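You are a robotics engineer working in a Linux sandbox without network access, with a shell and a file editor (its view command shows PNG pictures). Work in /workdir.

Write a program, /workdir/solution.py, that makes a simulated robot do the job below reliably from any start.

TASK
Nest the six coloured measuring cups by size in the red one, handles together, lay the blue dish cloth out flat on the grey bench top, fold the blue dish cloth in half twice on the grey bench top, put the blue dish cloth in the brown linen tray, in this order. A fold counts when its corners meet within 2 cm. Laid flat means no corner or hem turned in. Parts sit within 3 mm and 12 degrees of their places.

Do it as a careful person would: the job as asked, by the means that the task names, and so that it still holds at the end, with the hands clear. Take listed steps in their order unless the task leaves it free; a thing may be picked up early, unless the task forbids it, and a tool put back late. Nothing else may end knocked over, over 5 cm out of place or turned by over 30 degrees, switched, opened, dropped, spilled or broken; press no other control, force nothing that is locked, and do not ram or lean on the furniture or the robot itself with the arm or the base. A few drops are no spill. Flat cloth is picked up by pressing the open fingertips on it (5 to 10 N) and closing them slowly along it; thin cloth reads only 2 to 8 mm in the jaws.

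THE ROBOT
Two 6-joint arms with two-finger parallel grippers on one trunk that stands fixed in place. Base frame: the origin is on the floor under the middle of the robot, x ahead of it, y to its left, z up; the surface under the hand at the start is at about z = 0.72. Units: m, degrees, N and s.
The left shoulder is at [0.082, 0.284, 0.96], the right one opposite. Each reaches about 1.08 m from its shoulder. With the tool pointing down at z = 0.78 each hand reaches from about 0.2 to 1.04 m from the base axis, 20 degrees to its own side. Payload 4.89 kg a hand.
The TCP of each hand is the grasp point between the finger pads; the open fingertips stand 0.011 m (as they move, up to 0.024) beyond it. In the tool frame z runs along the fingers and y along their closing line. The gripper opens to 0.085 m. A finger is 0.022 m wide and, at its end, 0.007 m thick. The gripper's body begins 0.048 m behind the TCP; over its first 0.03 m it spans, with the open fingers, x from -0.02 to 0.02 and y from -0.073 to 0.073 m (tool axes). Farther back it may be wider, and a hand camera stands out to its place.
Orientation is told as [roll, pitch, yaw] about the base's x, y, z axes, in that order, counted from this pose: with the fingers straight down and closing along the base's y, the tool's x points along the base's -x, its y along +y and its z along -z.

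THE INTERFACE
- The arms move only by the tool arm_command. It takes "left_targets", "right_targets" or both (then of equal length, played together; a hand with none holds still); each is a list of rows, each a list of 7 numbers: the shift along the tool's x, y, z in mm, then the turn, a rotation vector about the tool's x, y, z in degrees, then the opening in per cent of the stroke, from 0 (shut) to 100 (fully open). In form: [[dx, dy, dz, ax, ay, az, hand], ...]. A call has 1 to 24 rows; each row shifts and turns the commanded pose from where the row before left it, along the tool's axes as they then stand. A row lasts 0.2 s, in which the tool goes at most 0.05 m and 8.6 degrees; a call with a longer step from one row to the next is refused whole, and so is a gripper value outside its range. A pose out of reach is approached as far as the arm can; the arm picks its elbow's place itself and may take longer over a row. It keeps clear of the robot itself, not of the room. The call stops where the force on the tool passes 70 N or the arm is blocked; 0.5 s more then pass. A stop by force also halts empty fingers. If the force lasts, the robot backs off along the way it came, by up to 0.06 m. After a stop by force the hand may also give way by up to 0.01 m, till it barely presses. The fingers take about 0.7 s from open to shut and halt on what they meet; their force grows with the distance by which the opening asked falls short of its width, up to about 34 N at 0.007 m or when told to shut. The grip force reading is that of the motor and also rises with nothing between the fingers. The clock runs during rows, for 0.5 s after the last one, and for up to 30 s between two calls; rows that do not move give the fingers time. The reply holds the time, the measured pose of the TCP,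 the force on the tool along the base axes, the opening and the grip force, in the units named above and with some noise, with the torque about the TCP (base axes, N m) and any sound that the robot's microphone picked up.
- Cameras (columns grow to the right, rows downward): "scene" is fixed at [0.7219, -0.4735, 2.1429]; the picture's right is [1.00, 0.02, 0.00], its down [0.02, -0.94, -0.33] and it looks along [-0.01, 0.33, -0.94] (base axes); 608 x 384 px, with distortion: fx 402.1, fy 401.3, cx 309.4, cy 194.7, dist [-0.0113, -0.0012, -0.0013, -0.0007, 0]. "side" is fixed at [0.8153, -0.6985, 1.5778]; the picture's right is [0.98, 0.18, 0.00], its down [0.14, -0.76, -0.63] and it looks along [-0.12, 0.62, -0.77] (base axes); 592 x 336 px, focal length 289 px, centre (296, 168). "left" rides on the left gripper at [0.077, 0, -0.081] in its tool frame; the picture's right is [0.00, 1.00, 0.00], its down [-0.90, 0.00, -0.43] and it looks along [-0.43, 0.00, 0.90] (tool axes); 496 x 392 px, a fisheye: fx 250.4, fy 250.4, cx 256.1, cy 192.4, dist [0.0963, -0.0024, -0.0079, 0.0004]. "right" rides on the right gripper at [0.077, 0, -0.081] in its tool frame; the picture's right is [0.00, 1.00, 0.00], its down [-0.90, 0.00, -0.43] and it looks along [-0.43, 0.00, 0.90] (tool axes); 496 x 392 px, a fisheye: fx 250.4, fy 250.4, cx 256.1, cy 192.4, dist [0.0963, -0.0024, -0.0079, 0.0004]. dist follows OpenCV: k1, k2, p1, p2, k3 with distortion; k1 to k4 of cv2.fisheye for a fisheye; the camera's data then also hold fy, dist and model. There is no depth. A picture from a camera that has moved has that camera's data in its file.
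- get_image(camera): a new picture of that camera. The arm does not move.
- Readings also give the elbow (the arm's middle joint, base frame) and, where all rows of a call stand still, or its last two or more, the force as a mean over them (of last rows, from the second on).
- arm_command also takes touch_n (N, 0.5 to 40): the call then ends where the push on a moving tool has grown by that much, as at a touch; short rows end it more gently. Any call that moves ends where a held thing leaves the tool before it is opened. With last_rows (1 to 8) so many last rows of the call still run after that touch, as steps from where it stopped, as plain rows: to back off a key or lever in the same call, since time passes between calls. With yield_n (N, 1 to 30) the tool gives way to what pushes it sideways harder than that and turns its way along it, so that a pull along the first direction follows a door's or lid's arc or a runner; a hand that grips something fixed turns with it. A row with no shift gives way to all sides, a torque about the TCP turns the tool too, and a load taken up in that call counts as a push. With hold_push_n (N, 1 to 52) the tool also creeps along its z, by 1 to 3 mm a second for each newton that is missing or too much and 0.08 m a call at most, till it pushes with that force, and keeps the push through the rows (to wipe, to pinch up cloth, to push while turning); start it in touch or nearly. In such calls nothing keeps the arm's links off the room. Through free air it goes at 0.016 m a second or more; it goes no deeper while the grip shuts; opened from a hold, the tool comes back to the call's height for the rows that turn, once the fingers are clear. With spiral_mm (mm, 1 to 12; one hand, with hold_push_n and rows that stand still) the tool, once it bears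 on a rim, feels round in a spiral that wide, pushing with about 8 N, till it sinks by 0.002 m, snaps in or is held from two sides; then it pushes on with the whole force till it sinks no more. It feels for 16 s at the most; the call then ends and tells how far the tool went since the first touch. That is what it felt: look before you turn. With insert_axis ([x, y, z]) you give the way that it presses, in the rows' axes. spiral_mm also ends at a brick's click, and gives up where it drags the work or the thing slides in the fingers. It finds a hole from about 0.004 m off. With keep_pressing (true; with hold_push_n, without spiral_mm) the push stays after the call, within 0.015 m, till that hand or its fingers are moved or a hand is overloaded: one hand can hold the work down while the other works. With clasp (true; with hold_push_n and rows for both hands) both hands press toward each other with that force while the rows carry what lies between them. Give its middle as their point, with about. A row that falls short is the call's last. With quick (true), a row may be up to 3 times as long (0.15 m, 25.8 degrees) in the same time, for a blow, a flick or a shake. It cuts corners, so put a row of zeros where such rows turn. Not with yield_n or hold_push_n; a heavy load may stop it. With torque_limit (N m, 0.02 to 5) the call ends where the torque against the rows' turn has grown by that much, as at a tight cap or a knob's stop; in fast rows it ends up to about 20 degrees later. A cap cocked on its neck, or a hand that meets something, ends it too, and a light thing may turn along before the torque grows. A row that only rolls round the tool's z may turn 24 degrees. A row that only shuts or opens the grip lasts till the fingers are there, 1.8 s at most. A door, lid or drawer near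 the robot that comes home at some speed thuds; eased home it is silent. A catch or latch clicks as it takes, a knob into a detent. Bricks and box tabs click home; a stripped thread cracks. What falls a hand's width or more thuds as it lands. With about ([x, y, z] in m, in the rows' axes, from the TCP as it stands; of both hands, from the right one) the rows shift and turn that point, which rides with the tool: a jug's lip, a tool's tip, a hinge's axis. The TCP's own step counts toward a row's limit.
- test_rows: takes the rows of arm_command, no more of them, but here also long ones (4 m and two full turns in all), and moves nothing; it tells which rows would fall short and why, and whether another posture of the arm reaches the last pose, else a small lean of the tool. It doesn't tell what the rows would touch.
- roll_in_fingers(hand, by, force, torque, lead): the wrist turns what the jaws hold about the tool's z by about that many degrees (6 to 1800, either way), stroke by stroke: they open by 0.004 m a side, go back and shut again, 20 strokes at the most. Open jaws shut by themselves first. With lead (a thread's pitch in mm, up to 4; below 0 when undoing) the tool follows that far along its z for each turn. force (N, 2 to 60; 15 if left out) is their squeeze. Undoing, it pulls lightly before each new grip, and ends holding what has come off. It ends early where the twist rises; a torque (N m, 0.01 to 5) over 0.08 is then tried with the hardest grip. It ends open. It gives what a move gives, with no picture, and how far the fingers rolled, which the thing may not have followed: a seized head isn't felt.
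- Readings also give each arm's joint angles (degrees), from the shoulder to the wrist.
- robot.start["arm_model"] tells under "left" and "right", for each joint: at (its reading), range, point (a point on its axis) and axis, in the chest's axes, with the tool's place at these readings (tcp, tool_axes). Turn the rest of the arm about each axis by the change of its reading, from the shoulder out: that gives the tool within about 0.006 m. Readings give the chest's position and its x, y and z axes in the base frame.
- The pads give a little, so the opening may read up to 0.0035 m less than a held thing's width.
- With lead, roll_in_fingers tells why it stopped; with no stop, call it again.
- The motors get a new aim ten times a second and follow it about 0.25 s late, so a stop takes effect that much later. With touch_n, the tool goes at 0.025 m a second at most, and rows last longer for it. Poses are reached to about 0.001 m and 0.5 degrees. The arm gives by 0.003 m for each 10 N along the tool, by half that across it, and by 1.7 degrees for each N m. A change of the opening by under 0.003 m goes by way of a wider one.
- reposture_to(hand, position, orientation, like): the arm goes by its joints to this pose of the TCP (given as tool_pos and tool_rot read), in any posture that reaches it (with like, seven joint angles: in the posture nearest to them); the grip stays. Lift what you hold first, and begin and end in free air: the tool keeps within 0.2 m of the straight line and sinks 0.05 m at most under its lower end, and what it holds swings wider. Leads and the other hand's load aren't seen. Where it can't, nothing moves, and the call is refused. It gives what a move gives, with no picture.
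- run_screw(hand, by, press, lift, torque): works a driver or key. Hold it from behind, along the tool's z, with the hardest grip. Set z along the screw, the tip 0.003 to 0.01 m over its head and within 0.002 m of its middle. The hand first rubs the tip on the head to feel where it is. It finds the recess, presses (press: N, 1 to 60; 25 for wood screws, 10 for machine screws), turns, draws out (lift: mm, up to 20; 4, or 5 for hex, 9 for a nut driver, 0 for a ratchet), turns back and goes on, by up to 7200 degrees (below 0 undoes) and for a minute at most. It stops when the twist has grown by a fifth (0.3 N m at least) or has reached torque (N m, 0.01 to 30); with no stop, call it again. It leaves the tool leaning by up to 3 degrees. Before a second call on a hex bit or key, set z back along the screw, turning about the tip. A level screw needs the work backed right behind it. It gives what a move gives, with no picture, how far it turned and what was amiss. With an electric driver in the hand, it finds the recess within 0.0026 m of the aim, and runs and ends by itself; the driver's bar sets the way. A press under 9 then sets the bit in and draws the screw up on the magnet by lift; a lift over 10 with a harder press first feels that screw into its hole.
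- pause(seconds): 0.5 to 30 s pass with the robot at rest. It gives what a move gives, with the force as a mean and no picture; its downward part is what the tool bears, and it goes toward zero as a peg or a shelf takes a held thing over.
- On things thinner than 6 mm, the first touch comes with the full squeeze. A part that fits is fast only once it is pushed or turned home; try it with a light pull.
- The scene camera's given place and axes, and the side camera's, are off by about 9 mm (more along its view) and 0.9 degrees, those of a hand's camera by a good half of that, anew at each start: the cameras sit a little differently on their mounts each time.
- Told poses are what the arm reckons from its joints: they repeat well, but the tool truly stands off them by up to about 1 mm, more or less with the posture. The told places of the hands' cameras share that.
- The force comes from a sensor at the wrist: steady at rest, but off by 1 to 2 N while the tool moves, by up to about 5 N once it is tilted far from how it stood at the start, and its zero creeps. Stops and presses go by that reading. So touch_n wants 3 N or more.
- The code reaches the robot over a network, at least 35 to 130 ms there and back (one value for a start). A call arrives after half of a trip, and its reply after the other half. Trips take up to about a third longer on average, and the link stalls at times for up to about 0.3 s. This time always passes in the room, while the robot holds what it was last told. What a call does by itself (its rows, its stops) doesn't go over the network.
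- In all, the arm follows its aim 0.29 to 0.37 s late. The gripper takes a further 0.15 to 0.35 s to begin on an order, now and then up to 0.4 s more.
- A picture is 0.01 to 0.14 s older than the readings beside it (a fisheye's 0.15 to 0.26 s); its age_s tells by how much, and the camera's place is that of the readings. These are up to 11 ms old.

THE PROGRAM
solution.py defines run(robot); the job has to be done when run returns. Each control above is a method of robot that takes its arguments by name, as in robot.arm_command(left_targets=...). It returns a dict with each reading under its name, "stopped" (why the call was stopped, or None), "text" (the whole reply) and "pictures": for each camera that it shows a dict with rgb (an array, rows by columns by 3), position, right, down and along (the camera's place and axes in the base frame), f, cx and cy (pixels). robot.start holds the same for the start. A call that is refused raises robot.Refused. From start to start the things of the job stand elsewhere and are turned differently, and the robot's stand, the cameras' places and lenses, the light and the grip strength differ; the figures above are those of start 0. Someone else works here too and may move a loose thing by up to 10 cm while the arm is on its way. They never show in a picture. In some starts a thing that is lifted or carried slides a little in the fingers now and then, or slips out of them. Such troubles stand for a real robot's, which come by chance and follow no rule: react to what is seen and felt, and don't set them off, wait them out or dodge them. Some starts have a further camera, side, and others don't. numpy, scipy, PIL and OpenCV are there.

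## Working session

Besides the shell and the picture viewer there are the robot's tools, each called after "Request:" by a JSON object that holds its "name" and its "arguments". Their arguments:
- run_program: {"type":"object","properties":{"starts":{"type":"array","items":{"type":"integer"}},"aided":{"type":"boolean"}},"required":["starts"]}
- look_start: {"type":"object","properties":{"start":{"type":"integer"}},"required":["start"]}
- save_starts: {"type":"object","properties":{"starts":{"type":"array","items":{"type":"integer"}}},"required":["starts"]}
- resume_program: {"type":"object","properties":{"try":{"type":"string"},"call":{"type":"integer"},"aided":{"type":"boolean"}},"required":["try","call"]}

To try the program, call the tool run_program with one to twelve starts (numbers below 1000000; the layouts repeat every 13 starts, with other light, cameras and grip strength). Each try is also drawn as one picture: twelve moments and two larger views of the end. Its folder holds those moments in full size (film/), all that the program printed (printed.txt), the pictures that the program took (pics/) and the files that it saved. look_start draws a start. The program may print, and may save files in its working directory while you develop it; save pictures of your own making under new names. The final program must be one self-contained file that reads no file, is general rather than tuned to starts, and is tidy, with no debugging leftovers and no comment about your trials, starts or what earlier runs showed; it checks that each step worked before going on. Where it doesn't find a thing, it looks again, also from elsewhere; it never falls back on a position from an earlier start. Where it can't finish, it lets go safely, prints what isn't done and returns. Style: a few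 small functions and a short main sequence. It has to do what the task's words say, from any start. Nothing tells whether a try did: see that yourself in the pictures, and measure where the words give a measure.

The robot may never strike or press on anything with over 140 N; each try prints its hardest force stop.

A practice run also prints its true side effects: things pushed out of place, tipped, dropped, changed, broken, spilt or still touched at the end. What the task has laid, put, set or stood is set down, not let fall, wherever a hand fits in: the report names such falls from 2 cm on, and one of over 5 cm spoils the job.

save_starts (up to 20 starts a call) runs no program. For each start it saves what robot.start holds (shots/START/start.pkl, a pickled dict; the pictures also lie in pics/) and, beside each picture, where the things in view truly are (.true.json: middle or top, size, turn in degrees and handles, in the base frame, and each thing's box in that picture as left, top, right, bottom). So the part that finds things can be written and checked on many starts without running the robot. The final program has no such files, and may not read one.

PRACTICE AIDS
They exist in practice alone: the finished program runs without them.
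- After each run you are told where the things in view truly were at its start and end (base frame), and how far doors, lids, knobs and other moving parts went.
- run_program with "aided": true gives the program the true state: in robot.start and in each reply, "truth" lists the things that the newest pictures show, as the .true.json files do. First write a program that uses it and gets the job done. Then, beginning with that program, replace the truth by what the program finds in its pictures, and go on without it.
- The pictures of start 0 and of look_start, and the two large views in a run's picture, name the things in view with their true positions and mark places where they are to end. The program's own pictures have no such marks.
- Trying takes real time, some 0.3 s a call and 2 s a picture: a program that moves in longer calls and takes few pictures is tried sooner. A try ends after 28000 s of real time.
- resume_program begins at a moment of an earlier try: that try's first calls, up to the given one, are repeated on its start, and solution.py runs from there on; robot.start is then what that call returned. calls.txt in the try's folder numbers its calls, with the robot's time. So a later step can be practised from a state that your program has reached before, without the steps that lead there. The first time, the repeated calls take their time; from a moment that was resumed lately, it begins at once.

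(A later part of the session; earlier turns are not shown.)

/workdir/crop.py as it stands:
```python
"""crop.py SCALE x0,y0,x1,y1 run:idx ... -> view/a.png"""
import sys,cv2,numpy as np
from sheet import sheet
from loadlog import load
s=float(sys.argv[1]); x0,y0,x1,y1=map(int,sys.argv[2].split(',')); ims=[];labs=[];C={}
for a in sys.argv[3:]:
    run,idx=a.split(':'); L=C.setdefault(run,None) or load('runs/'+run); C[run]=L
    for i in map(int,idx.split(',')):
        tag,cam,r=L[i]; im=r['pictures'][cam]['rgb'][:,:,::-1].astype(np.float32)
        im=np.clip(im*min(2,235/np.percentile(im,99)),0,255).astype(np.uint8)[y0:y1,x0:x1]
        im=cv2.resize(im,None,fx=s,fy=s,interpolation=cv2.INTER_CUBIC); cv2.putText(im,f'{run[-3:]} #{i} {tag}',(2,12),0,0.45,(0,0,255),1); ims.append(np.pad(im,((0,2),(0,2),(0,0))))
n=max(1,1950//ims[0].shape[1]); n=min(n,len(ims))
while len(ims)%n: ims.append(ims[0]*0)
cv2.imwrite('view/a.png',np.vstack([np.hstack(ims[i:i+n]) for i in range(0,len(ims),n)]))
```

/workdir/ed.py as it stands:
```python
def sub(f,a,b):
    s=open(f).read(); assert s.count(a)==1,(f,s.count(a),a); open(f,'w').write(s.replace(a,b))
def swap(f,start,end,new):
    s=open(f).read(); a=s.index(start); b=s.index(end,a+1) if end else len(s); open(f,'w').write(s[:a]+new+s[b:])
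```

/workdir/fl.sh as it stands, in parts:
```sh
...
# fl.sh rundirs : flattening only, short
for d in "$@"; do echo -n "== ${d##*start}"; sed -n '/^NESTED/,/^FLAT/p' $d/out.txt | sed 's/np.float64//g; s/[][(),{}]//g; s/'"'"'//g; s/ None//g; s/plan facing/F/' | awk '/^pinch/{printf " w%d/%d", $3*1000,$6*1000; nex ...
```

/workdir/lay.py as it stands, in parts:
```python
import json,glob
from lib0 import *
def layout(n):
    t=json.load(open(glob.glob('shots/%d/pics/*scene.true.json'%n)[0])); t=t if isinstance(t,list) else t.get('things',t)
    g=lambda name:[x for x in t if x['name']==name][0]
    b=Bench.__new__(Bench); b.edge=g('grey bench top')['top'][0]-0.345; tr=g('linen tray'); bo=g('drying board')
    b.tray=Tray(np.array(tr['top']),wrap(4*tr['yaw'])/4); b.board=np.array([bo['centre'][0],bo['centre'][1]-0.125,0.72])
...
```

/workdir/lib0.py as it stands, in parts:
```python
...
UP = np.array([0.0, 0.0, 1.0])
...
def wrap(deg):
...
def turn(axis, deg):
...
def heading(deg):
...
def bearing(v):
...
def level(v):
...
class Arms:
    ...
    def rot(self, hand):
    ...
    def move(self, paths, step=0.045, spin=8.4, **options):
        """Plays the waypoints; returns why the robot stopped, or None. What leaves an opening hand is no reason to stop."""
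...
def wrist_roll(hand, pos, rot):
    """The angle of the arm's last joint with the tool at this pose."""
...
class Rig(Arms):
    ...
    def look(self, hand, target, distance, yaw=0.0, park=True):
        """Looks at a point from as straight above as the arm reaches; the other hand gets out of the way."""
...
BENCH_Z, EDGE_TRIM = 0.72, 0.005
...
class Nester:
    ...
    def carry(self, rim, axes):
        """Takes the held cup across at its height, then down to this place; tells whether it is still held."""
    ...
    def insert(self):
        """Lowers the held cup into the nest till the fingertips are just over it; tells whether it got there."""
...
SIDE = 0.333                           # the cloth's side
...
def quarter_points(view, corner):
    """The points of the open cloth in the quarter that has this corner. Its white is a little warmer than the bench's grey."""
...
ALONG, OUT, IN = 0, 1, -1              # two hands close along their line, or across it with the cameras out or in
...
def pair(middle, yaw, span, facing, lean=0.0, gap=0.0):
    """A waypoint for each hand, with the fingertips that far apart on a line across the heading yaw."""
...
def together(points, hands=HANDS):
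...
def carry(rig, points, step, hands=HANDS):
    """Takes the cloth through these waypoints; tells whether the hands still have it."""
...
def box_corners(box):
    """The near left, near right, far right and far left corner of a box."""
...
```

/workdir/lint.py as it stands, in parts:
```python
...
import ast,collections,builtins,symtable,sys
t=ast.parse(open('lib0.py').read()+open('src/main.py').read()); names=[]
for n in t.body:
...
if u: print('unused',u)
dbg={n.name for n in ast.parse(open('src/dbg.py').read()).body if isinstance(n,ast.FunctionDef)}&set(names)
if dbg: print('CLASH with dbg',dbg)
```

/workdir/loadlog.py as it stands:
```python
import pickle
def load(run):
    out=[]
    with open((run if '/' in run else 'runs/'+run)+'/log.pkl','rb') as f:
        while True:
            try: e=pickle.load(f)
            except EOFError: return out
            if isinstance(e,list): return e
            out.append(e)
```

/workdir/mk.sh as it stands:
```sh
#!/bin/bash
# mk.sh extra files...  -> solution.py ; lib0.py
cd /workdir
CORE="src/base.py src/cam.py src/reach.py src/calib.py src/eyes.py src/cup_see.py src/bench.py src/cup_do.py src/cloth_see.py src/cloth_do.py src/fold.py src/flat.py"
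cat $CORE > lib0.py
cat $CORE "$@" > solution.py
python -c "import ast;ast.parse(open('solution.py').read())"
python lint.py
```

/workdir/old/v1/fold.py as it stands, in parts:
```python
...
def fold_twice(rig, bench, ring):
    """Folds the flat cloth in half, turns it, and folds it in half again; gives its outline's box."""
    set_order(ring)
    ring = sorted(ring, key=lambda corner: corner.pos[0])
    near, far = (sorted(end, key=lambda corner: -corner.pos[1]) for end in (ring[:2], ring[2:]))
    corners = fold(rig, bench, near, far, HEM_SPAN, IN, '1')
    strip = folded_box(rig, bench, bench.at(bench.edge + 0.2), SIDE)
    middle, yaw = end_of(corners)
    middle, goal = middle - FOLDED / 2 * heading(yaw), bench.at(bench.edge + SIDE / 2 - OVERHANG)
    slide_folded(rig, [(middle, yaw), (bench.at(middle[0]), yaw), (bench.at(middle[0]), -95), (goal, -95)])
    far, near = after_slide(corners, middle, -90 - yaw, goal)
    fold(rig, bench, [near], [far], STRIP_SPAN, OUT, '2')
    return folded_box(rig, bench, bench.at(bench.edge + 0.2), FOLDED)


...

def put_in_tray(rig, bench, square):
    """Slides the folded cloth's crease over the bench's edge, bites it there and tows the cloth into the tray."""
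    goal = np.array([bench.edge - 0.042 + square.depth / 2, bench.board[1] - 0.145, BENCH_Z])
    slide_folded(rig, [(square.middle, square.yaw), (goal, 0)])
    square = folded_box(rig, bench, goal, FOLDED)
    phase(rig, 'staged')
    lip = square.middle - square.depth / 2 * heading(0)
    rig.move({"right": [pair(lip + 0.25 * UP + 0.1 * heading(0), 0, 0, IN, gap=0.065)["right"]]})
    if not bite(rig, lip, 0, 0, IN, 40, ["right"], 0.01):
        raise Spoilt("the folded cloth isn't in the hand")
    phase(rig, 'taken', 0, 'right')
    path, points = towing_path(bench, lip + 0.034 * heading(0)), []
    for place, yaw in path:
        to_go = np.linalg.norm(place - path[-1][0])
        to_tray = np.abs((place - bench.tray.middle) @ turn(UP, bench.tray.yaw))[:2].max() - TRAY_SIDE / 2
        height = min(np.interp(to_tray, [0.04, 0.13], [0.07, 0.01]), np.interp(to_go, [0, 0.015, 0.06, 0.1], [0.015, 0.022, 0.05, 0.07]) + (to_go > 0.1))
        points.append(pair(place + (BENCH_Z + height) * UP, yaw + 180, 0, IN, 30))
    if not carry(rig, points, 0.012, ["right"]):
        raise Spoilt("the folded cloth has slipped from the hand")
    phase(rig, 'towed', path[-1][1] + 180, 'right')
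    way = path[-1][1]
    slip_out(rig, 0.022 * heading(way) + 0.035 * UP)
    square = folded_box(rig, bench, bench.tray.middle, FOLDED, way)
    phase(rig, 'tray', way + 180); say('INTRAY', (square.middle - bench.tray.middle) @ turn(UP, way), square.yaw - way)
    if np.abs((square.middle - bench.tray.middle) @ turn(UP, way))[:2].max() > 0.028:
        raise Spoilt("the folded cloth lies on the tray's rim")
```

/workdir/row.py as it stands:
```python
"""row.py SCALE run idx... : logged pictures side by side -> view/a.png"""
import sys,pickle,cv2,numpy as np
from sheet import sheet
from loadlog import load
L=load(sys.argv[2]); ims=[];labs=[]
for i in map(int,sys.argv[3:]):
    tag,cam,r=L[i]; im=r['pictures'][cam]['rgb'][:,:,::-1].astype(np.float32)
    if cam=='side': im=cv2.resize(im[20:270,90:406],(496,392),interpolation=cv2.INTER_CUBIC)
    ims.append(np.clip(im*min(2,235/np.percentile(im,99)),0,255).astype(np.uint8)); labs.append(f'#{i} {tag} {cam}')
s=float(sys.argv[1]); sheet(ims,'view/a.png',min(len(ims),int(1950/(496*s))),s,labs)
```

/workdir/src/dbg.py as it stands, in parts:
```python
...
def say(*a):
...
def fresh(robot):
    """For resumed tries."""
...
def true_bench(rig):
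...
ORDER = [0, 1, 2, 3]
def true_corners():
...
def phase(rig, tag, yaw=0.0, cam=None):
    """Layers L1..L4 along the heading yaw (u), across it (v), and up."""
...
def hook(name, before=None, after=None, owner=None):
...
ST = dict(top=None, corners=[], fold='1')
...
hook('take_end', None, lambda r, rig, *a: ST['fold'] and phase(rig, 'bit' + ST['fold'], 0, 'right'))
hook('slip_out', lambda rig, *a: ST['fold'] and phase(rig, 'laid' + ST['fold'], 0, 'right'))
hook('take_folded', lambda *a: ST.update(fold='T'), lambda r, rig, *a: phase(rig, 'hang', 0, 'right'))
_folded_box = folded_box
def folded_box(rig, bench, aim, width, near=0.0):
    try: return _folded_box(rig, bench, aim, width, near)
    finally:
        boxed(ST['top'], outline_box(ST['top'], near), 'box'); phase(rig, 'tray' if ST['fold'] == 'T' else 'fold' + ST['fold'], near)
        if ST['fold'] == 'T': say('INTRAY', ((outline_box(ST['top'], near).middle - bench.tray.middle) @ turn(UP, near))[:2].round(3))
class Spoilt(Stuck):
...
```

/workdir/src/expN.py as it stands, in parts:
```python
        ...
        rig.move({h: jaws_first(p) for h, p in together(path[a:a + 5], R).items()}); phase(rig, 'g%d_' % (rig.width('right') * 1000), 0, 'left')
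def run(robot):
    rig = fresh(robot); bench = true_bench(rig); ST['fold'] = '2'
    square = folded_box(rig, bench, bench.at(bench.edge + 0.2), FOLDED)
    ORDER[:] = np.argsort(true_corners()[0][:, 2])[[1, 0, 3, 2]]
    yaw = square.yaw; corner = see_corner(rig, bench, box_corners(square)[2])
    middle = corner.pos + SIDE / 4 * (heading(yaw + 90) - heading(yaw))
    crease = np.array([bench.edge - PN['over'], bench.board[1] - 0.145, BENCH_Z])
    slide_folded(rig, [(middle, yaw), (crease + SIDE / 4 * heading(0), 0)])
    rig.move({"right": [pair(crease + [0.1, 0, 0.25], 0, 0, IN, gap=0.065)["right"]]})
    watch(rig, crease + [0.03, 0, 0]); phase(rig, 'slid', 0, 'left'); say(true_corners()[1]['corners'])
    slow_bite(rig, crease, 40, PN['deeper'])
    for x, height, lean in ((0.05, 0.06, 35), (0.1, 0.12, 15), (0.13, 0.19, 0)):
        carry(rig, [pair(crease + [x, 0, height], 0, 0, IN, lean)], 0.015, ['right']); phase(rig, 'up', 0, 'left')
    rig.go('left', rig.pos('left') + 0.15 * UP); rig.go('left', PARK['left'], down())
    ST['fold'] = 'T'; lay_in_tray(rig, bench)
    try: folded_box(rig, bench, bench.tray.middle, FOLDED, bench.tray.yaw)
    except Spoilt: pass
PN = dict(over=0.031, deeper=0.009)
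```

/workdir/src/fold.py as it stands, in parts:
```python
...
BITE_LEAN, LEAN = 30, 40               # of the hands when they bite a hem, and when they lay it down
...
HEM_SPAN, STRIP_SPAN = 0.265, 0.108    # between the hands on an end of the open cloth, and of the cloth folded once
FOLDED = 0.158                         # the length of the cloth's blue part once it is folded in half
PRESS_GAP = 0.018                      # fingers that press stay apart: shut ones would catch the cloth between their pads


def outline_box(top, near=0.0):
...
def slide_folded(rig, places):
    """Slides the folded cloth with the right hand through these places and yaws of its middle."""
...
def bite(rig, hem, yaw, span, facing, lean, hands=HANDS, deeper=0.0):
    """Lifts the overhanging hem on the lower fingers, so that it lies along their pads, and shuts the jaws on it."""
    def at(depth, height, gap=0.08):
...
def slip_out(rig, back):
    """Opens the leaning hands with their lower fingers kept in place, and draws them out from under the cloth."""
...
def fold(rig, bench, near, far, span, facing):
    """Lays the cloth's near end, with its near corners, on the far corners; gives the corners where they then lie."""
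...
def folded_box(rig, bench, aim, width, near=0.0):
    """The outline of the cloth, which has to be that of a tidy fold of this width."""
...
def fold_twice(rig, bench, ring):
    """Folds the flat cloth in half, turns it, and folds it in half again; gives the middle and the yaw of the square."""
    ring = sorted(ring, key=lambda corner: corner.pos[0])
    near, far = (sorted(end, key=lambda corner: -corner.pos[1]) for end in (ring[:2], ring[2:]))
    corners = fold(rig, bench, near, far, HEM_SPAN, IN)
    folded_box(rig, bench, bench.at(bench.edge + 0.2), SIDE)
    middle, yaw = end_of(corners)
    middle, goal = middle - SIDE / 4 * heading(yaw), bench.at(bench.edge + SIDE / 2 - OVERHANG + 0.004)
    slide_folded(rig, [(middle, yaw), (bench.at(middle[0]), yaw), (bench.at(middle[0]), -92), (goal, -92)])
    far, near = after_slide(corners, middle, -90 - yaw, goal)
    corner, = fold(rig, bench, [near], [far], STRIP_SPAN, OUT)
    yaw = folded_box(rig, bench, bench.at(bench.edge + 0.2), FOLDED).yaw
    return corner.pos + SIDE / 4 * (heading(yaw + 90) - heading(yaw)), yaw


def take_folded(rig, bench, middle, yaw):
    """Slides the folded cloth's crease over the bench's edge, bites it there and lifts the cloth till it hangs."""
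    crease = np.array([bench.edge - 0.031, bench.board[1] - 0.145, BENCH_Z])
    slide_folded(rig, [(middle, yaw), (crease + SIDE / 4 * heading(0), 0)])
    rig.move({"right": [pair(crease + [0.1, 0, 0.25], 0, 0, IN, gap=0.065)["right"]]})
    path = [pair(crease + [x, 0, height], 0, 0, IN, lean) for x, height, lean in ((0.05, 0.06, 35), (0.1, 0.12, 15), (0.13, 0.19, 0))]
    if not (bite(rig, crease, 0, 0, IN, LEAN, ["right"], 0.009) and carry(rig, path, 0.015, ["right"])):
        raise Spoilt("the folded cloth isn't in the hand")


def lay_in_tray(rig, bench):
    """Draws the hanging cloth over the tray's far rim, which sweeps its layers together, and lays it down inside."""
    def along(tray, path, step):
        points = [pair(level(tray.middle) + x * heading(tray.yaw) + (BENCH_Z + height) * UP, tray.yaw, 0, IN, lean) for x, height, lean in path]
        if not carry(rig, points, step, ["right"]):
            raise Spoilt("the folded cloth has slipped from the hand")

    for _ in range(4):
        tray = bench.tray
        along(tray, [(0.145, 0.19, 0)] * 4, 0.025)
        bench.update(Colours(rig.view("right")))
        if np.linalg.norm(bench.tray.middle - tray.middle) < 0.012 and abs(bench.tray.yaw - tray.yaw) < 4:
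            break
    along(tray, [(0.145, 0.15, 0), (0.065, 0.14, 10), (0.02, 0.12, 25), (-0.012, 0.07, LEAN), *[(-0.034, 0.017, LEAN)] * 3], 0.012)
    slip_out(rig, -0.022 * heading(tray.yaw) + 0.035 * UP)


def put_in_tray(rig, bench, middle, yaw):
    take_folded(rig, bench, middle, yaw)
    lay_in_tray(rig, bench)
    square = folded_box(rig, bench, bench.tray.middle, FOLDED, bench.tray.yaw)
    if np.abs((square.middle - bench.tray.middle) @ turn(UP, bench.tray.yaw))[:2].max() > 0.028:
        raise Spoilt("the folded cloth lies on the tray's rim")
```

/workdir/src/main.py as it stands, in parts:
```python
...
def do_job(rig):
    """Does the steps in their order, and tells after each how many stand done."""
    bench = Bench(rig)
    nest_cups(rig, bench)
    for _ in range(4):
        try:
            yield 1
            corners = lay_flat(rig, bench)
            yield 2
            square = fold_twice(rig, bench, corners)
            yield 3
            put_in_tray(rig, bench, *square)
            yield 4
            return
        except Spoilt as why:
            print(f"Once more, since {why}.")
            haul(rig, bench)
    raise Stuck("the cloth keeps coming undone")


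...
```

```bash
cd /workdir; grep -v '^SEE' runs/054_start222/out.txt | sed 's/np.float64//g' | cut -c1-150; python crop.py 1.3 100,20,380,220 054_start222:4,6,7,8,9,10,11,12,13,14
```

```text
BOX box [0.648, -0.064] yaw -2.8 depth 0.146 width 0.170 filled 0.96 [[0.733, -0.155, 0.721], [0.726, -0.153, 0.725], [0.73, -0.151, 0.724], [0.733, -
PH #2 fold2     2   -2   1 |   -5    0   5 |   -1    2   4 |    2   -1   3 | 8 [85.0, 85.0] 0.737 442.8
CN #3 corner [ 0.723 -0.153] yaw -2.1 fit 0.95 err [[-10, 2], [-3, 0], [-7, -2], [-10, 1]]
PH #4 slid      3   -1   3 |    3   -3   1 |   -4    0   5 |    0    2   4 | 9 [85.0, 65.1] 0.738 461.2
[[0.423, -0.056, 0.725], [0.59, -0.06, 0.721], [0.593, 0.108, 0.722], [0.425, 0.112, 0.721]]
PH #5 down      3   -1   3 |    3   -3   1 |   -4    0   5 |    0    2   4 | 9 [85.0, 80.3] 0.738 464.4
PH #6 under     3   -1   3 |    3   -3   1 |   -4    0   5 |    0    2   4 | 9 [85.0, 80.3] 0.738 466.2
PH #7 g64_      3   -1   3 |    3   -3   1 |   -4    0   5 |    0    2   4 | 9 [85.0, 64.0] 0.738 468.9
PH #8 g47_      2   -1   3 |    2   -3   1 |   -4    0   5 |   -1    2   4 | 8 [85.0, 47.6] 0.745 471.3
PH #9 g32_      2   -1   3 |    2   -3   1 |   -4    0   5 |   -1    2   4 | 8 [85.0, 32.4] 0.754 473.7
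PH #10 g16_      2   -1   3 |    2   -3   1 |   -4    0   5 |   -1    2   4 | 8 [85.0, 16.0] 0.755 476.5
PH #11 g11_      3   -1   3 |    3   -3   1 |   -4    0   5 |    0    2   4 | 9 [85.0, 11.3] 0.749 479.7
PH #12 up        2   -1   3 |    2   -2   1 |   -4    0   5 |   -1    3   4 | 7 [85.0, 11.3] 0.795 481.3
PH #13 up        2   -1   2 |    0   -3   1 |   -3    0   5 |    1    2   4 | 6 [85.0, 10.9] 0.857 483.3
PH #14 up        5   -5  14 |  -26   19  31 |   11  -12  47 |   12   -2  15 | 50 [85.0, 9.0] 0.931 485.8
PH #16 laidT    12  -17  33 |  -11   68   6 |  -13  -29   6 |   11  -22  35 | 97 [85.0, 8.6] 0.768 505.0
BOX box [0.744, -0.42] yaw 0.0 depth 0.170 width 0.168 filled 0.88 [[0.803, -0.409, 0.726], [0.803, -0.507, 0.726], [0.825, -0.5, 0.755], [0.826, -0.4
PH #17 tray     12  -16  34 |  -11   69   6 |  -11  -29   6 |   11  -22  35 | 98 [85.0, 40.2] 0.766 514.8
INTRAY [0.027, -0.0]
```

View /workdir/view/a.png

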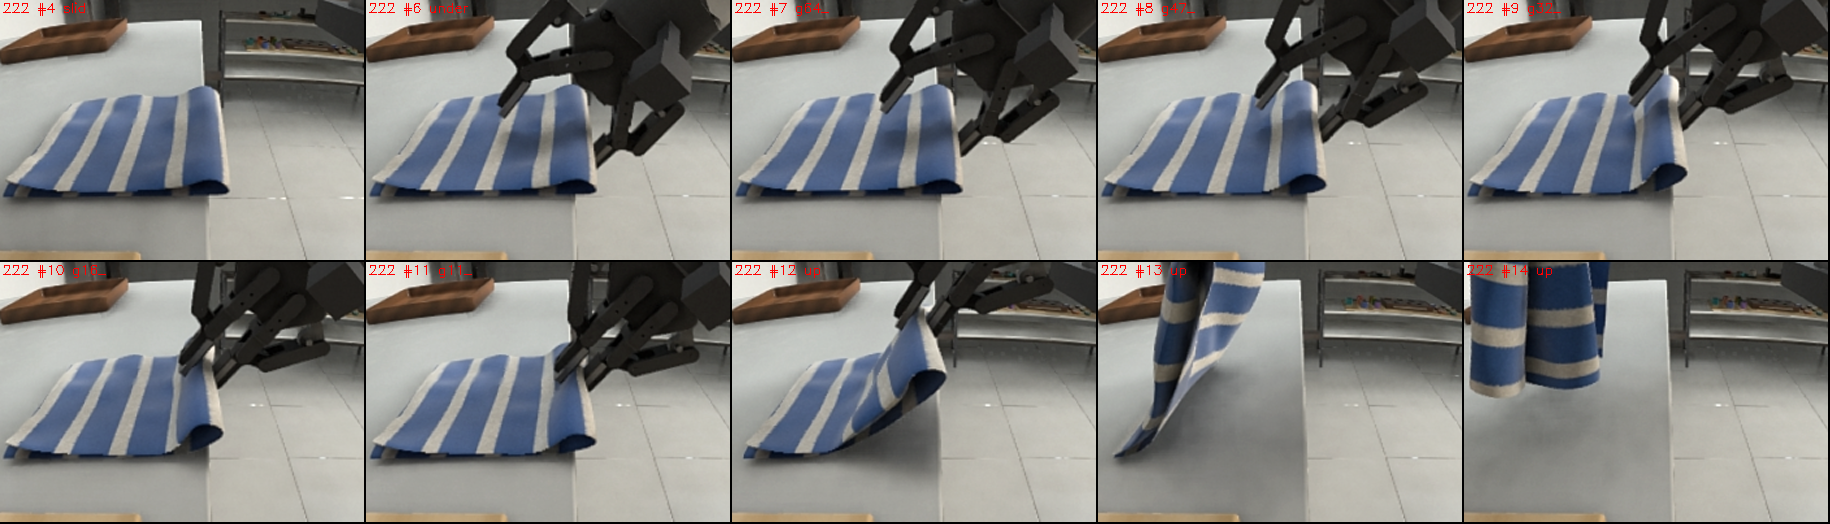

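```bash
cd /workdir; python - <<'EOF'
from ed import *
f='src/fold.py'
sub(f,'''gives the middle and the yaw of the square."""''','''gives its outline's box."""''')
sub(f,'''    corner, = fold(rig, bench, [near], [far], STRIP_SPAN, OUT)
    yaw = folded_box(rig, bench, bench.at(bench.edge + 0.2), FOLDED).yaw
    return corner.pos + SIDE / 4 * (heading(yaw + 90) - heading(yaw)), yaw
''','''    fold(rig, bench, [near], [far], STRIP_SPAN, OUT)
    return folded_box(rig, bench, bench.at(bench.edge + 0.2), FOLDED)


def near_side(rig, square):
    """The middle of the folded cloth's near side, from straight above it."""
    ahead = heading(square.yaw)
    side = square.middle - square.depth / 2 * ahead
    body = quarter_points(rig.look("right", side, 0.27), box_corners(square)[1])
    along, across, _ = ((body - side) @ turn(UP, square.yaw)).T
    return side + np.percentile(along[np.abs(across) < 0.05], 0.5) * ahead
''')
sub(f,'''def take_folded(rig, bench, middle, yaw):''','''def take_folded(rig, bench, square):''')
sub(f,'''    crease = np.array([bench.edge - 0.031, bench.board[1] - 0.145, BENCH_Z])
    slide_folded(rig, [(middle, yaw), (crease + SIDE / 4 * heading(0), 0)])''','''    crease = np.array([bench.edge - 0.033, bench.board[1] - 0.145, BENCH_Z])
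    slide_folded(rig, [(place + SIDE / 4 * heading(yaw), yaw) for place, yaw in ((near_side(rig, square), square.yaw), (crease, 0))])''')
sub(f,'LEAN, ["right"], 0.009)','LEAN, ["right"], 0.011)')
sub(f,'''def put_in_tray(rig, bench, middle, yaw):
    take_folded(rig, bench, middle, yaw)''','''def put_in_tray(rig, bench, square):
    take_folded(rig, bench, square)''')
sub(f,"[(0.145, 0.15, 0), (0.065, 0.14, 10), (0.02, 0.12, 25), (-0.012, 0.07, LEAN), *[(-0.034, 0.017, LEAN)] * 3]","[(0.145, 0.15, 0), (0.065, 0.125, 15), (0.005, 0.095, 30), (-0.028, 0.06, LEAN), *[(-0.042, 0.017, LEAN)] * 3]")
sub('src/main.py','put_in_tray(rig, bench, *square)','put_in_tray(rig, bench, square)')
swap('src/expN.py','    yaw = square.yaw; corner','    crease = np.array','''    yaw = square.yaw; middle = near_side(rig, square) + SIDE / 4 * heading(yaw)
''')
sub('src/expN.py','over=0.031, deeper=0.009','over=0.033, deeper=0.011')
s=open('src/dbg.py').read()
s+='''def _side(r, rig, square):
    tc = true_corners()
    if tc: say('SIDE', r[:2].round(3), 'box %d' % (1000 * (r - square.middle + square.depth / 2 * heading(square.yaw)) @ heading(square.yaw)), 'true', np.sort((np.array(tc[1]['corners']) - r) @ heading(square.yaw))[:2].round(3))
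hook('near_side', None, _side)
def _before_bite(rig, hem, *a):
    if ST['fold'] == 'T':
        phase(rig, 'slid', 0, 'right'); tc = true_corners()
        if tc: c = np.array(tc[1]['corners']); say('DROOP', ((c[np.argsort(c[:, 0])[:2]] - hem)[:, [0, 2]] * 1000).round().tolist())
hook('bite', _before_bite)
'''
open('src/dbg.py','w').write(s)
EOF
./mk.sh src/dbg.py src/expN.py | grep -v 'CLASH\|unused'
```

```text
(no output)
```

Request:
{"name": "resume_program", "arguments": {"try": "052_start222", "call": 216, "aided": true}}

```text
start 222: the program ran to its end; ended at 514 s after 46 calls; force stops 0; side effects: none; picture: runs/055_start222/film.png
truly, at the start (base frame, m): orange nesting cup middle [0.764, 0.463, 0.75], turned 46.0 degrees; yellow nesting cup middle [0.519, 0.34, 0.76], turned -90.0 degrees; green nesting cup middle [0.827, 0.186, 0.76], turned -31.0 degrees; blue nesting cup middle [0.623, 0.336, 0.76], turned -90.0 degrees; purple nesting cup middle [0.571, 0.255, 0.76], turned 90.0 degrees; blue dish cloth middle [0.612, -0.096, 0.741], its own corners [[0.55, -0.092, 0.721], [0.564, -0.186, 0.721], [0.636, -0.17, 0.721], [0.697, 0.012, 0.721]], 22% lying open; grey bench top top [0.789, -0.04, 0.72], turned -90.0 degrees; linen tray top [0.718, -0.419, 0.725], turned -90.0 degrees; red nesting cup middle [0.675, 0.245, 0.76], turned 90.0 degrees; drying board middle [0.644, 0.295, 0.726], turned -90.0 degrees; brown linen tray middle [0.718, -0.419, 0.735], turned -90.0 degrees
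truly, at the end (base frame, m): orange nesting cup middle [0.675, 0.248, 0.764], turned 90.0 degrees; yellow nesting cup middle [0.675, 0.25, 0.768], turned 90.0 degrees; green nesting cup middle [0.675, 0.252, 0.772], turned 90.0 degrees; blue nesting cup middle [0.675, 0.254, 0.776], turned 90.0 degrees; purple nesting cup middle [0.675, 0.256, 0.78], turned 90.0 degrees; blue dish cloth middle [0.725, -0.418, 0.732], its own corners [[0.802, -0.47, 0.726], [0.797, -0.5, 0.728], [0.809, -0.494, 0.728], [0.811, -0.494, 0.726]], 25% lying open; grey bench top top [0.789, -0.04, 0.72], turned -90.0 degrees; linen tray top [0.717, -0.419, 0.725], turned -90.0 degrees; drying board middle [0.644, 0.295, 0.726], turned -90.0 degrees; red nesting cup middle [0.675, 0.245, 0.76], turned 90.0 degrees; brown linen tray middle [0.717, -0.419, 0.735], turned -90.0 degrees
```

```bash
cd /workdir; grep -v '^SEE' runs/055_start222/out.txt | sed 's/np.float64//g' | cut -c1-150; python crop.py 1.3 100,20,380,220 055_start222:4,6,7,8,9,10,11,12,13,14
```

```text
BOX box [0.648, -0.064] yaw -2.8 depth 0.146 width 0.170 filled 0.95 [[0.733, -0.155, 0.721], [0.726, -0.153, 0.725], [0.73, -0.151, 0.724], [0.733, -
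PH #2 fold2     2   -2   1 |   -5    0   5 |   -1    2   4 |    2   -1   3 | 8 [85.0, 85.0] 0.737 442.9
SIDE [0.567, -0.06] box -8 true [0.003, 0.003]
PH #4 slid      3   -1   3 |    3   -2   1 |   -4    0   5 |   -1    2   4 | 8 [85.0, 65.1] 0.737 461.8
[[0.416, -0.059, 0.724], [0.583, -0.061, 0.721], [0.584, 0.107, 0.722], [0.417, 0.109, 0.72]]
PH #5 down      3   -1   3 |    3   -2   1 |   -4    0   5 |   -1    2   4 | 8 [85.0, 80.3] 0.737 465.0
PH #6 under     3   -1   3 |    3   -2   1 |   -4    0   5 |   -1    2   4 | 8 [85.0, 80.3] 0.737 466.8
PH #7 g64_      3   -1   3 |    3   -2   1 |   -4    0   5 |   -1    2   4 | 8 [85.0, 64.0] 0.738 469.6
PH #8 g48_      3   -1   3 |    3   -2   1 |   -4    0   5 |   -1    2   4 | 8 [85.0, 48.0] 0.749 472.0
PH #9 g31_      3   -1   3 |    3   -2   1 |   -4    0   5 |   -1    2   4 | 8 [85.0, 31.6] 0.758 474.4
PH #10 g15_      2   -1   3 |    2   -2   1 |   -5    0   5 |   -1    2   4 | 8 [85.0, 15.6] 0.76 476.8
PH #11 g9_       2   -1   3 |    2   -3   1 |   -4    1   5 |   -1    2   4 | 8 [85.0, 9.0] 0.756 479.5
PH #12 up        2   -1   3 |    2   -2   1 |   -4    0   5 |    0    2   4 | 7 [85.0, 9.0] 0.802 481.1
PH #13 up        1   -1   1 |   -1   -2   1 |   -3    0   5 |    1    2   4 | 6 [85.0, 9.0] 0.867 483.1
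PH #14 up       -4    5  36 |  -24    4  42 |   14  -13  55 |   12    3  40 | 44 [85.0, 8.2] 0.938 485.1
PH #16 laidT     6   -5   6 |   -2   19   6 |   -7  -10   8 |    5   -4   8 | 29 [85.0, 9.0] 0.76 504.3
BOX box [0.719, -0.413] yaw 0.0 depth 0.148 width 0.170 filled 0.91 [[0.802, -0.47, 0.726], [0.797, -0.5, 0.728], [0.809, -0.494, 0.728], [0.811, -0.4
PH #17 tray      6   -5   6 |   -3   20   6 |   -8  -11   8 |    4   -5   8 | 30 [85.0, 40.2] 0.76 513.5
INTRAY [0.004, 0.007]
```

View /workdir/view/a.png

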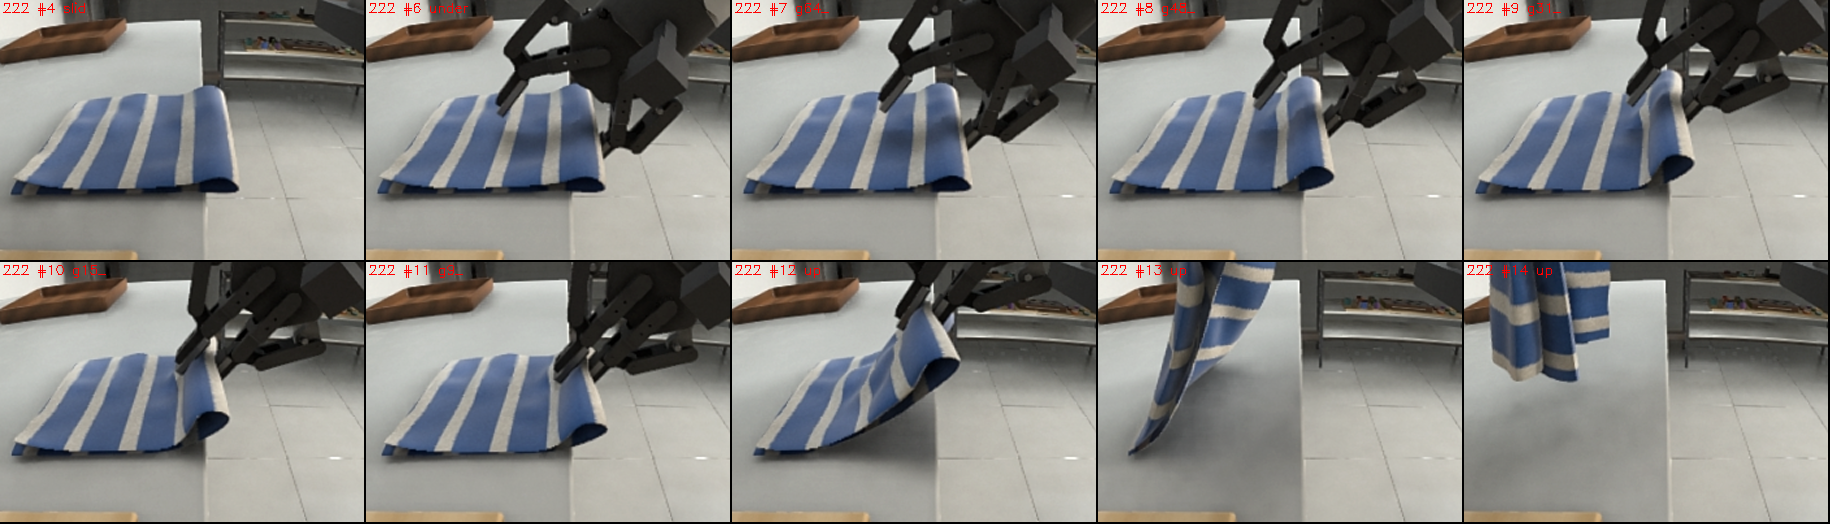

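```bash
cd /workdir
python - <<'EOF'
from ed import *
f='src/fold.py'
sub(f,'''would catch the cloth between their pads
''','''would catch the cloth between their pads
TOW_HEIGHT, TRAIL = 0.085, 0.09        # of the hand that tows the folded cloth, and how far behind it the cloth's end drags
''')
swap(f,'def take_folded',None,'''def take_folded(rig, bench, square):
    """Slides the folded cloth's crease over the bench's edge and bites it there; gives the middle of its open end."""
    crease = np.array([bench.edge - 0.036, bench.board[1] - 0.145, BENCH_Z])
    slide_folded(rig, [(place + SIDE / 4 * heading(yaw), yaw) for place, yaw in ((near_side(rig, square), square.yaw), (crease, 0))])
    rig.move({"right": [pair(crease + [0.1, 0, 0.25], 0, 0, IN, gap=0.065)["right"]]})
    if not bite(rig, crease, 0, 0, IN, LEAN, ["right"], 0.014):
        raise Spoilt("the folded cloth isn't in the hand")
    return crease + (SIDE / 2 + 0.004) * heading(0)


def towing_path(tray, start):
    """The waypoints of the hand that swings the folded cloth round its end at start, and tows it in an arc into the tray."""
    way = bearing(tray.middle - start)
    way += wrap(4 * (tray.yaw - way)) / 4
    chord = level(tray.middle - start) - 0.17 * heading(way)
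    bend = wrap(way - bearing(chord))
    ends = [(start, yaw) for yaw in np.arange(-180, way - 2 * bend, 10)]
    ends += [(start + turn(UP, bend * (t - 1)) @ chord * t * np.sinc(bend * t / 180) / np.sinc(bend / 180), way - 2 * bend * (1 - t))
             for t in np.linspace(0, 1, 16)]
    places = [(end + TRAIL * heading(yaw) + TOW_HEIGHT * UP, yaw) for end, yaw in ends]
    places.insert(0, (start - 0.118 * heading(0) + 0.05 * UP, -180))
    places += [(level(tray.middle) + x * heading(way) + (BENCH_Z + height) * UP, way)
               for x, height in ((0, TOW_HEIGHT), (0.028, 0.06), *[(0.042, 0.017)] * 3)]
    return [pair(place, yaw + 180, 0, IN, LEAN) for place, yaw in places], way


def put_in_tray(rig, bench, square):
    """Tows the folded cloth over the tray's rim and lays it inside. Its end stays on the ground, which keeps its layers together."""
    end = take_folded(rig, bench, square)
    path, way = towing_path(bench.tray, end)
    if not carry(rig, path, 0.012, ["right"]):
        raise Spoilt("the folded cloth has slipped from the hand")
    slip_out(rig, 0.022 * heading(way) + 0.035 * UP)
    square = folded_box(rig, bench, bench.tray.middle, FOLDED, way)
    if np.abs((square.middle - bench.tray.middle) @ turn(UP, way))[:2].max() > 0.028:
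        raise Spoilt("the folded cloth lies on the tray's rim")
''')
sub('src/dbg.py',"lambda r, rig, *a: phase(rig, 'hang', 0, 'right'))","lambda r, rig, *a: phase(rig, 'taken', 0, 'right'))")
sub('src/dbg.py',"phase(rig, 'tray' if ST['fold'] == 'T' else 'fold' + ST['fold'], near)","phase(rig, 'tray' if ST['fold'] == 'T' else 'fold' + ST['fold'], near + 180 * (ST['fold'] == 'T'))")
sub('src/dbg.py',"hook('slip_out', lambda rig, *a: ST['fold'] and phase(rig, 'laid' + ST['fold'], 0, 'right'))","hook('slip_out', lambda rig, back: ST['fold'] and phase(rig, 'laid' + ST['fold'], (bearing(back) + 180) * (ST['fold'] == 'T'), 'right'))")
swap('src/expN.py','def run(robot)',None,'''def run(robot):
    rig = fresh(robot); bench = true_bench(rig); ST['fold'] = '2'
    square = folded_box(rig, bench, bench.at(bench.edge + 0.2), FOLDED)
    ORDER[:] = np.argsort(true_corners()[0][:, 2])[[1, 0, 3, 2]]
    end = take_folded(rig, bench, square)
    path, way = towing_path(bench.tray, end); n = len(path)
    cuts = [0, 2, (n - 21) // 2 + 1, n - 21, n - 13, n - 5, n - 4, n - 3, n]
    for a, b in zip(cuts, cuts[1:]):
        carry(rig, path[a:b] + path[b - 1:b], 0.012, ['right'])
        phase(rig, 'tow%d_' % b, bearing(rig.rot('right')[:, 2]), 'right')
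    slip_out(rig, 0.022 * heading(way) + 0.035 * UP)
    try: folded_box(rig, bench, bench.tray.middle, FOLDED, way)
    except Spoilt: pass
''')
EOF
./mk.sh src/dbg.py src/expN.py | grep -v 'CLASH\|unused'; cat > t20.py <<'EOF'
from lay import *
for n in range(13):
    b=layout(n); end=np.array([b.edge-0.036+SIDE/2+0.004,b.board[1]-0.145,BENCH_Z]); path,way=towing_path(b.tray,end)
    R=[p['right'] for p in path]
    print(n,'way %d'%way,len(path),'lean',[int(np.degrees(np.arccos(-r[1][2,2]))) for r in R[::6]+R[-1:]],'roll',[int(wrist_roll('right',*r[:2])) for r in R[::6]],'x', min(r[0][0] for r in R).round(2))
EOF
python t20.py
```

```text
0 way -75 34 lean [39, 39, 40, 39, 40, 39, 39] roll [-122, -60, 18, 30, 33, 42] x 0.54
1 way -90 37 lean [39, 39, 40, 40, 39, 40, 39, 39] roll [-129, -63, 17, 46, 36, 26, 35] x 0.44
2 way -67 34 lean [39, 39, 40, 39, 39, 40, 40] roll [-136, -73, 6, 20, 29, 43] x 0.44
3 way -85 35 lean [39, 39, 40, 39, 39, 39, 39] roll [-129, -66, 13, 26, 21, 26] x 0.49
4 way -101 42 lean [39, 39, 40, 22, 3, 30, 39, 39] roll [-122, -60, 18, 65, 66, 41, 0] x 0.54
5 way -38 27 lean [39, 39, 40, 39, 30, 30] roll [-122, -67, 4, 55, 76] x 0.54
6 way -65 29 lean [39, 39, 39, 39, 39, 39] roll [-137, -71, -26, 21, 52] x 0.39
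7 way -105 41 lean [39, 39, 40, 40, 38, 39, 39, 39] roll [-137, -71, 11, 63, 56, 28, 9] x 0.39
8 way -75 35 lean [39, 39, 40, 39, 39, 39, 39] roll [-129, -63, 17, 31, 35, 43] x 0.44
9 way -79 32 lean [39, 39, 39, 39, 39, 39, 39] roll [-129, -63, 6, 18, 29, 43] x 0.44
10 way -70 32 lean [39, 39, 40, 39, 40, 39, 39] roll [-122, -60, 1, 22, 39, 51] x 0.54
11 way -31 27 lean [39, 39, 40, 39, 22, 22] roll [-122, -66, 9, 60, 81] x 0.54
12 way -34 26 lean [39, 39, 39, 40, 39, 39] roll [-129, -70, 14, 63, 75] x 0.44
```

Request:
{"name": "resume_program", "arguments": {"try": "052_start222", "call": 216, "aided": true}}

```text
start 222: the program ran to its end; ended at 503 s after 38 calls; force stops 0; side effects: none; picture: runs/056_start222/film.png
truly, at the start (base frame, m): orange nesting cup middle [0.764, 0.463, 0.75], turned 46.0 degrees; yellow nesting cup middle [0.519, 0.34, 0.76], turned -90.0 degrees; green nesting cup middle [0.827, 0.186, 0.76], turned -31.0 degrees; blue nesting cup middle [0.623, 0.336, 0.76], turned -90.0 degrees; purple nesting cup middle [0.571, 0.255, 0.76], turned 90.0 degrees; blue dish cloth middle [0.612, -0.096, 0.741], its own corners [[0.55, -0.092, 0.721], [0.564, -0.186, 0.721], [0.636, -0.17, 0.721], [0.697, 0.012, 0.721]], 22% lying open; grey bench top top [0.789, -0.04, 0.72], turned -90.0 degrees; linen tray top [0.718, -0.419, 0.725], turned -90.0 degrees; red nesting cup middle [0.675, 0.245, 0.76], turned 90.0 degrees; drying board middle [0.644, 0.295, 0.726], turned -90.0 degrees; brown linen tray middle [0.718, -0.419, 0.735], turned -90.0 degrees
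truly, at the end (base frame, m): orange nesting cup middle [0.675, 0.248, 0.764], turned 90.0 degrees; yellow nesting cup middle [0.675, 0.25, 0.768], turned 90.0 degrees; green nesting cup middle [0.675, 0.252, 0.772], turned 90.0 degrees; blue nesting cup middle [0.675, 0.254, 0.776], turned 90.0 degrees; purple nesting cup middle [0.675, 0.256, 0.78], turned 90.0 degrees; blue dish cloth middle [0.719, -0.41, 0.729], its own corners [[0.798, -0.327, 0.726], [0.797, -0.338, 0.73], [0.793, -0.323, 0.729], [0.796, -0.323, 0.727]], 27% lying open; grey bench top top [0.789, -0.04, 0.72], turned -90.0 degrees; linen tray top [0.718, -0.419, 0.725], turned -90.0 degrees; drying board middle [0.644, 0.295, 0.726], turned -90.0 degrees; red nesting cup middle [0.675, 0.245, 0.76], turned 90.0 degrees; brown linen tray middle [0.718, -0.419, 0.735], turned -90.0 degrees
truly, parts that move: door lever turns from 0 (shut) to 40 (open) degrees: -0 at the start, -0 to -0 on the way, -0 at the end
```

```bash
cd /workdir; grep -v '^SEE' runs/056_start222/out.txt | sed 's/np.float64//g' | cut -c1-150; python row.py 0.75 runs/056_start222 5 6 7 8 9 10 11 12 13 15
```

```text
BOX box [0.648, -0.063] yaw -3.2 depth 0.146 width 0.169 filled 0.96 [[0.733, -0.155, 0.721], [0.726, -0.153, 0.725], [0.73, -0.151, 0.724], [0.733, -
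PH #2 fold2     2   -2   1 |   -5    0   5 |   -1    2   4 |    2   -1   3 | 8 [85.0, 85.0] 0.737 442.8
SIDE [0.568, -0.059] box -6 true [0.001, 0.003]
PH #4 slid      3   -1   3 |    3   -3   1 |   -4    1   5 |    0    2   4 | 9 [85.0, 65.1] 0.737 457.7
DROOP [[4.0, -4.0], [5.0, -7.0]]
TAB T True [85.0, 9.0] 468.8
PH #5 taken     2   -1   3 |    2   -2   1 |   -4    0   5 |   -1    3   4 | 7 [85.0, 9.0] 0.757 468.8
PH #6 tow2_     2   -1   2 |    1   -2   1 |   -4    0   5 |    0    2   4 | 7 [85.0, 9.0] 0.829 471.5
PH #7 tow9_     2   -1   2 |    1   -2   1 |   -4    0   5 |    1    3   4 | 7 [85.0, 8.6] 0.829 475.3
PH #8 tow16_    2   -1   2 |    0   -2   1 |   -4    0   5 |    2    3   4 | 7 [85.0, 3.5] 0.83 479.6
PH #9 tow24_    3   -1   2 |    0   -2   1 |   -5    0   5 |    3    3   4 | 9 [85.0, 3.5] 0.831 483.6
PH #10 tow32_    3   -1   2 |    1   -2   1 |   -7    0   5 |    3    3   4 | 10 [85.0, 3.5] 0.831 487.8
PH #11 tow33_    4   -1   7 |    0   -2   6 |  -10    0  11 |    5    3   9 | 15 [85.0, 3.5] 0.831 490.2
PH #12 tow34_    5   -1   7 |    1   -2   6 |  -10   -1  11 |    5    3   9 | 16 [85.0, 3.5] 0.807 492.0
PH #13 tow37_    5    0   7 |    1   -2   6 |  -10   -1  10 |    5    4   9 | 16 [85.0, 3.5] 0.766 494.2
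PH #14 laidT     5    0   7 |    1   -2   6 |  -10    0  10 |    5    4   9 | 16 [85.0, 3.5] 0.766 494.2
BOX box [0.715, -0.418] yaw -89.0 depth 0.148 width 0.173 filled 0.93 [[0.798, -0.327, 0.726], [0.797, -0.338, 0.73], [0.793, -0.323, 0.729], [0.796, 
PH #15 tray      5    0   7 |    1   -2   6 |  -10   -1  10 |    5    3   9 | 16 [85.0, 40.2] 0.743 502.6
INTRAY [-0.002, -0.001]
```

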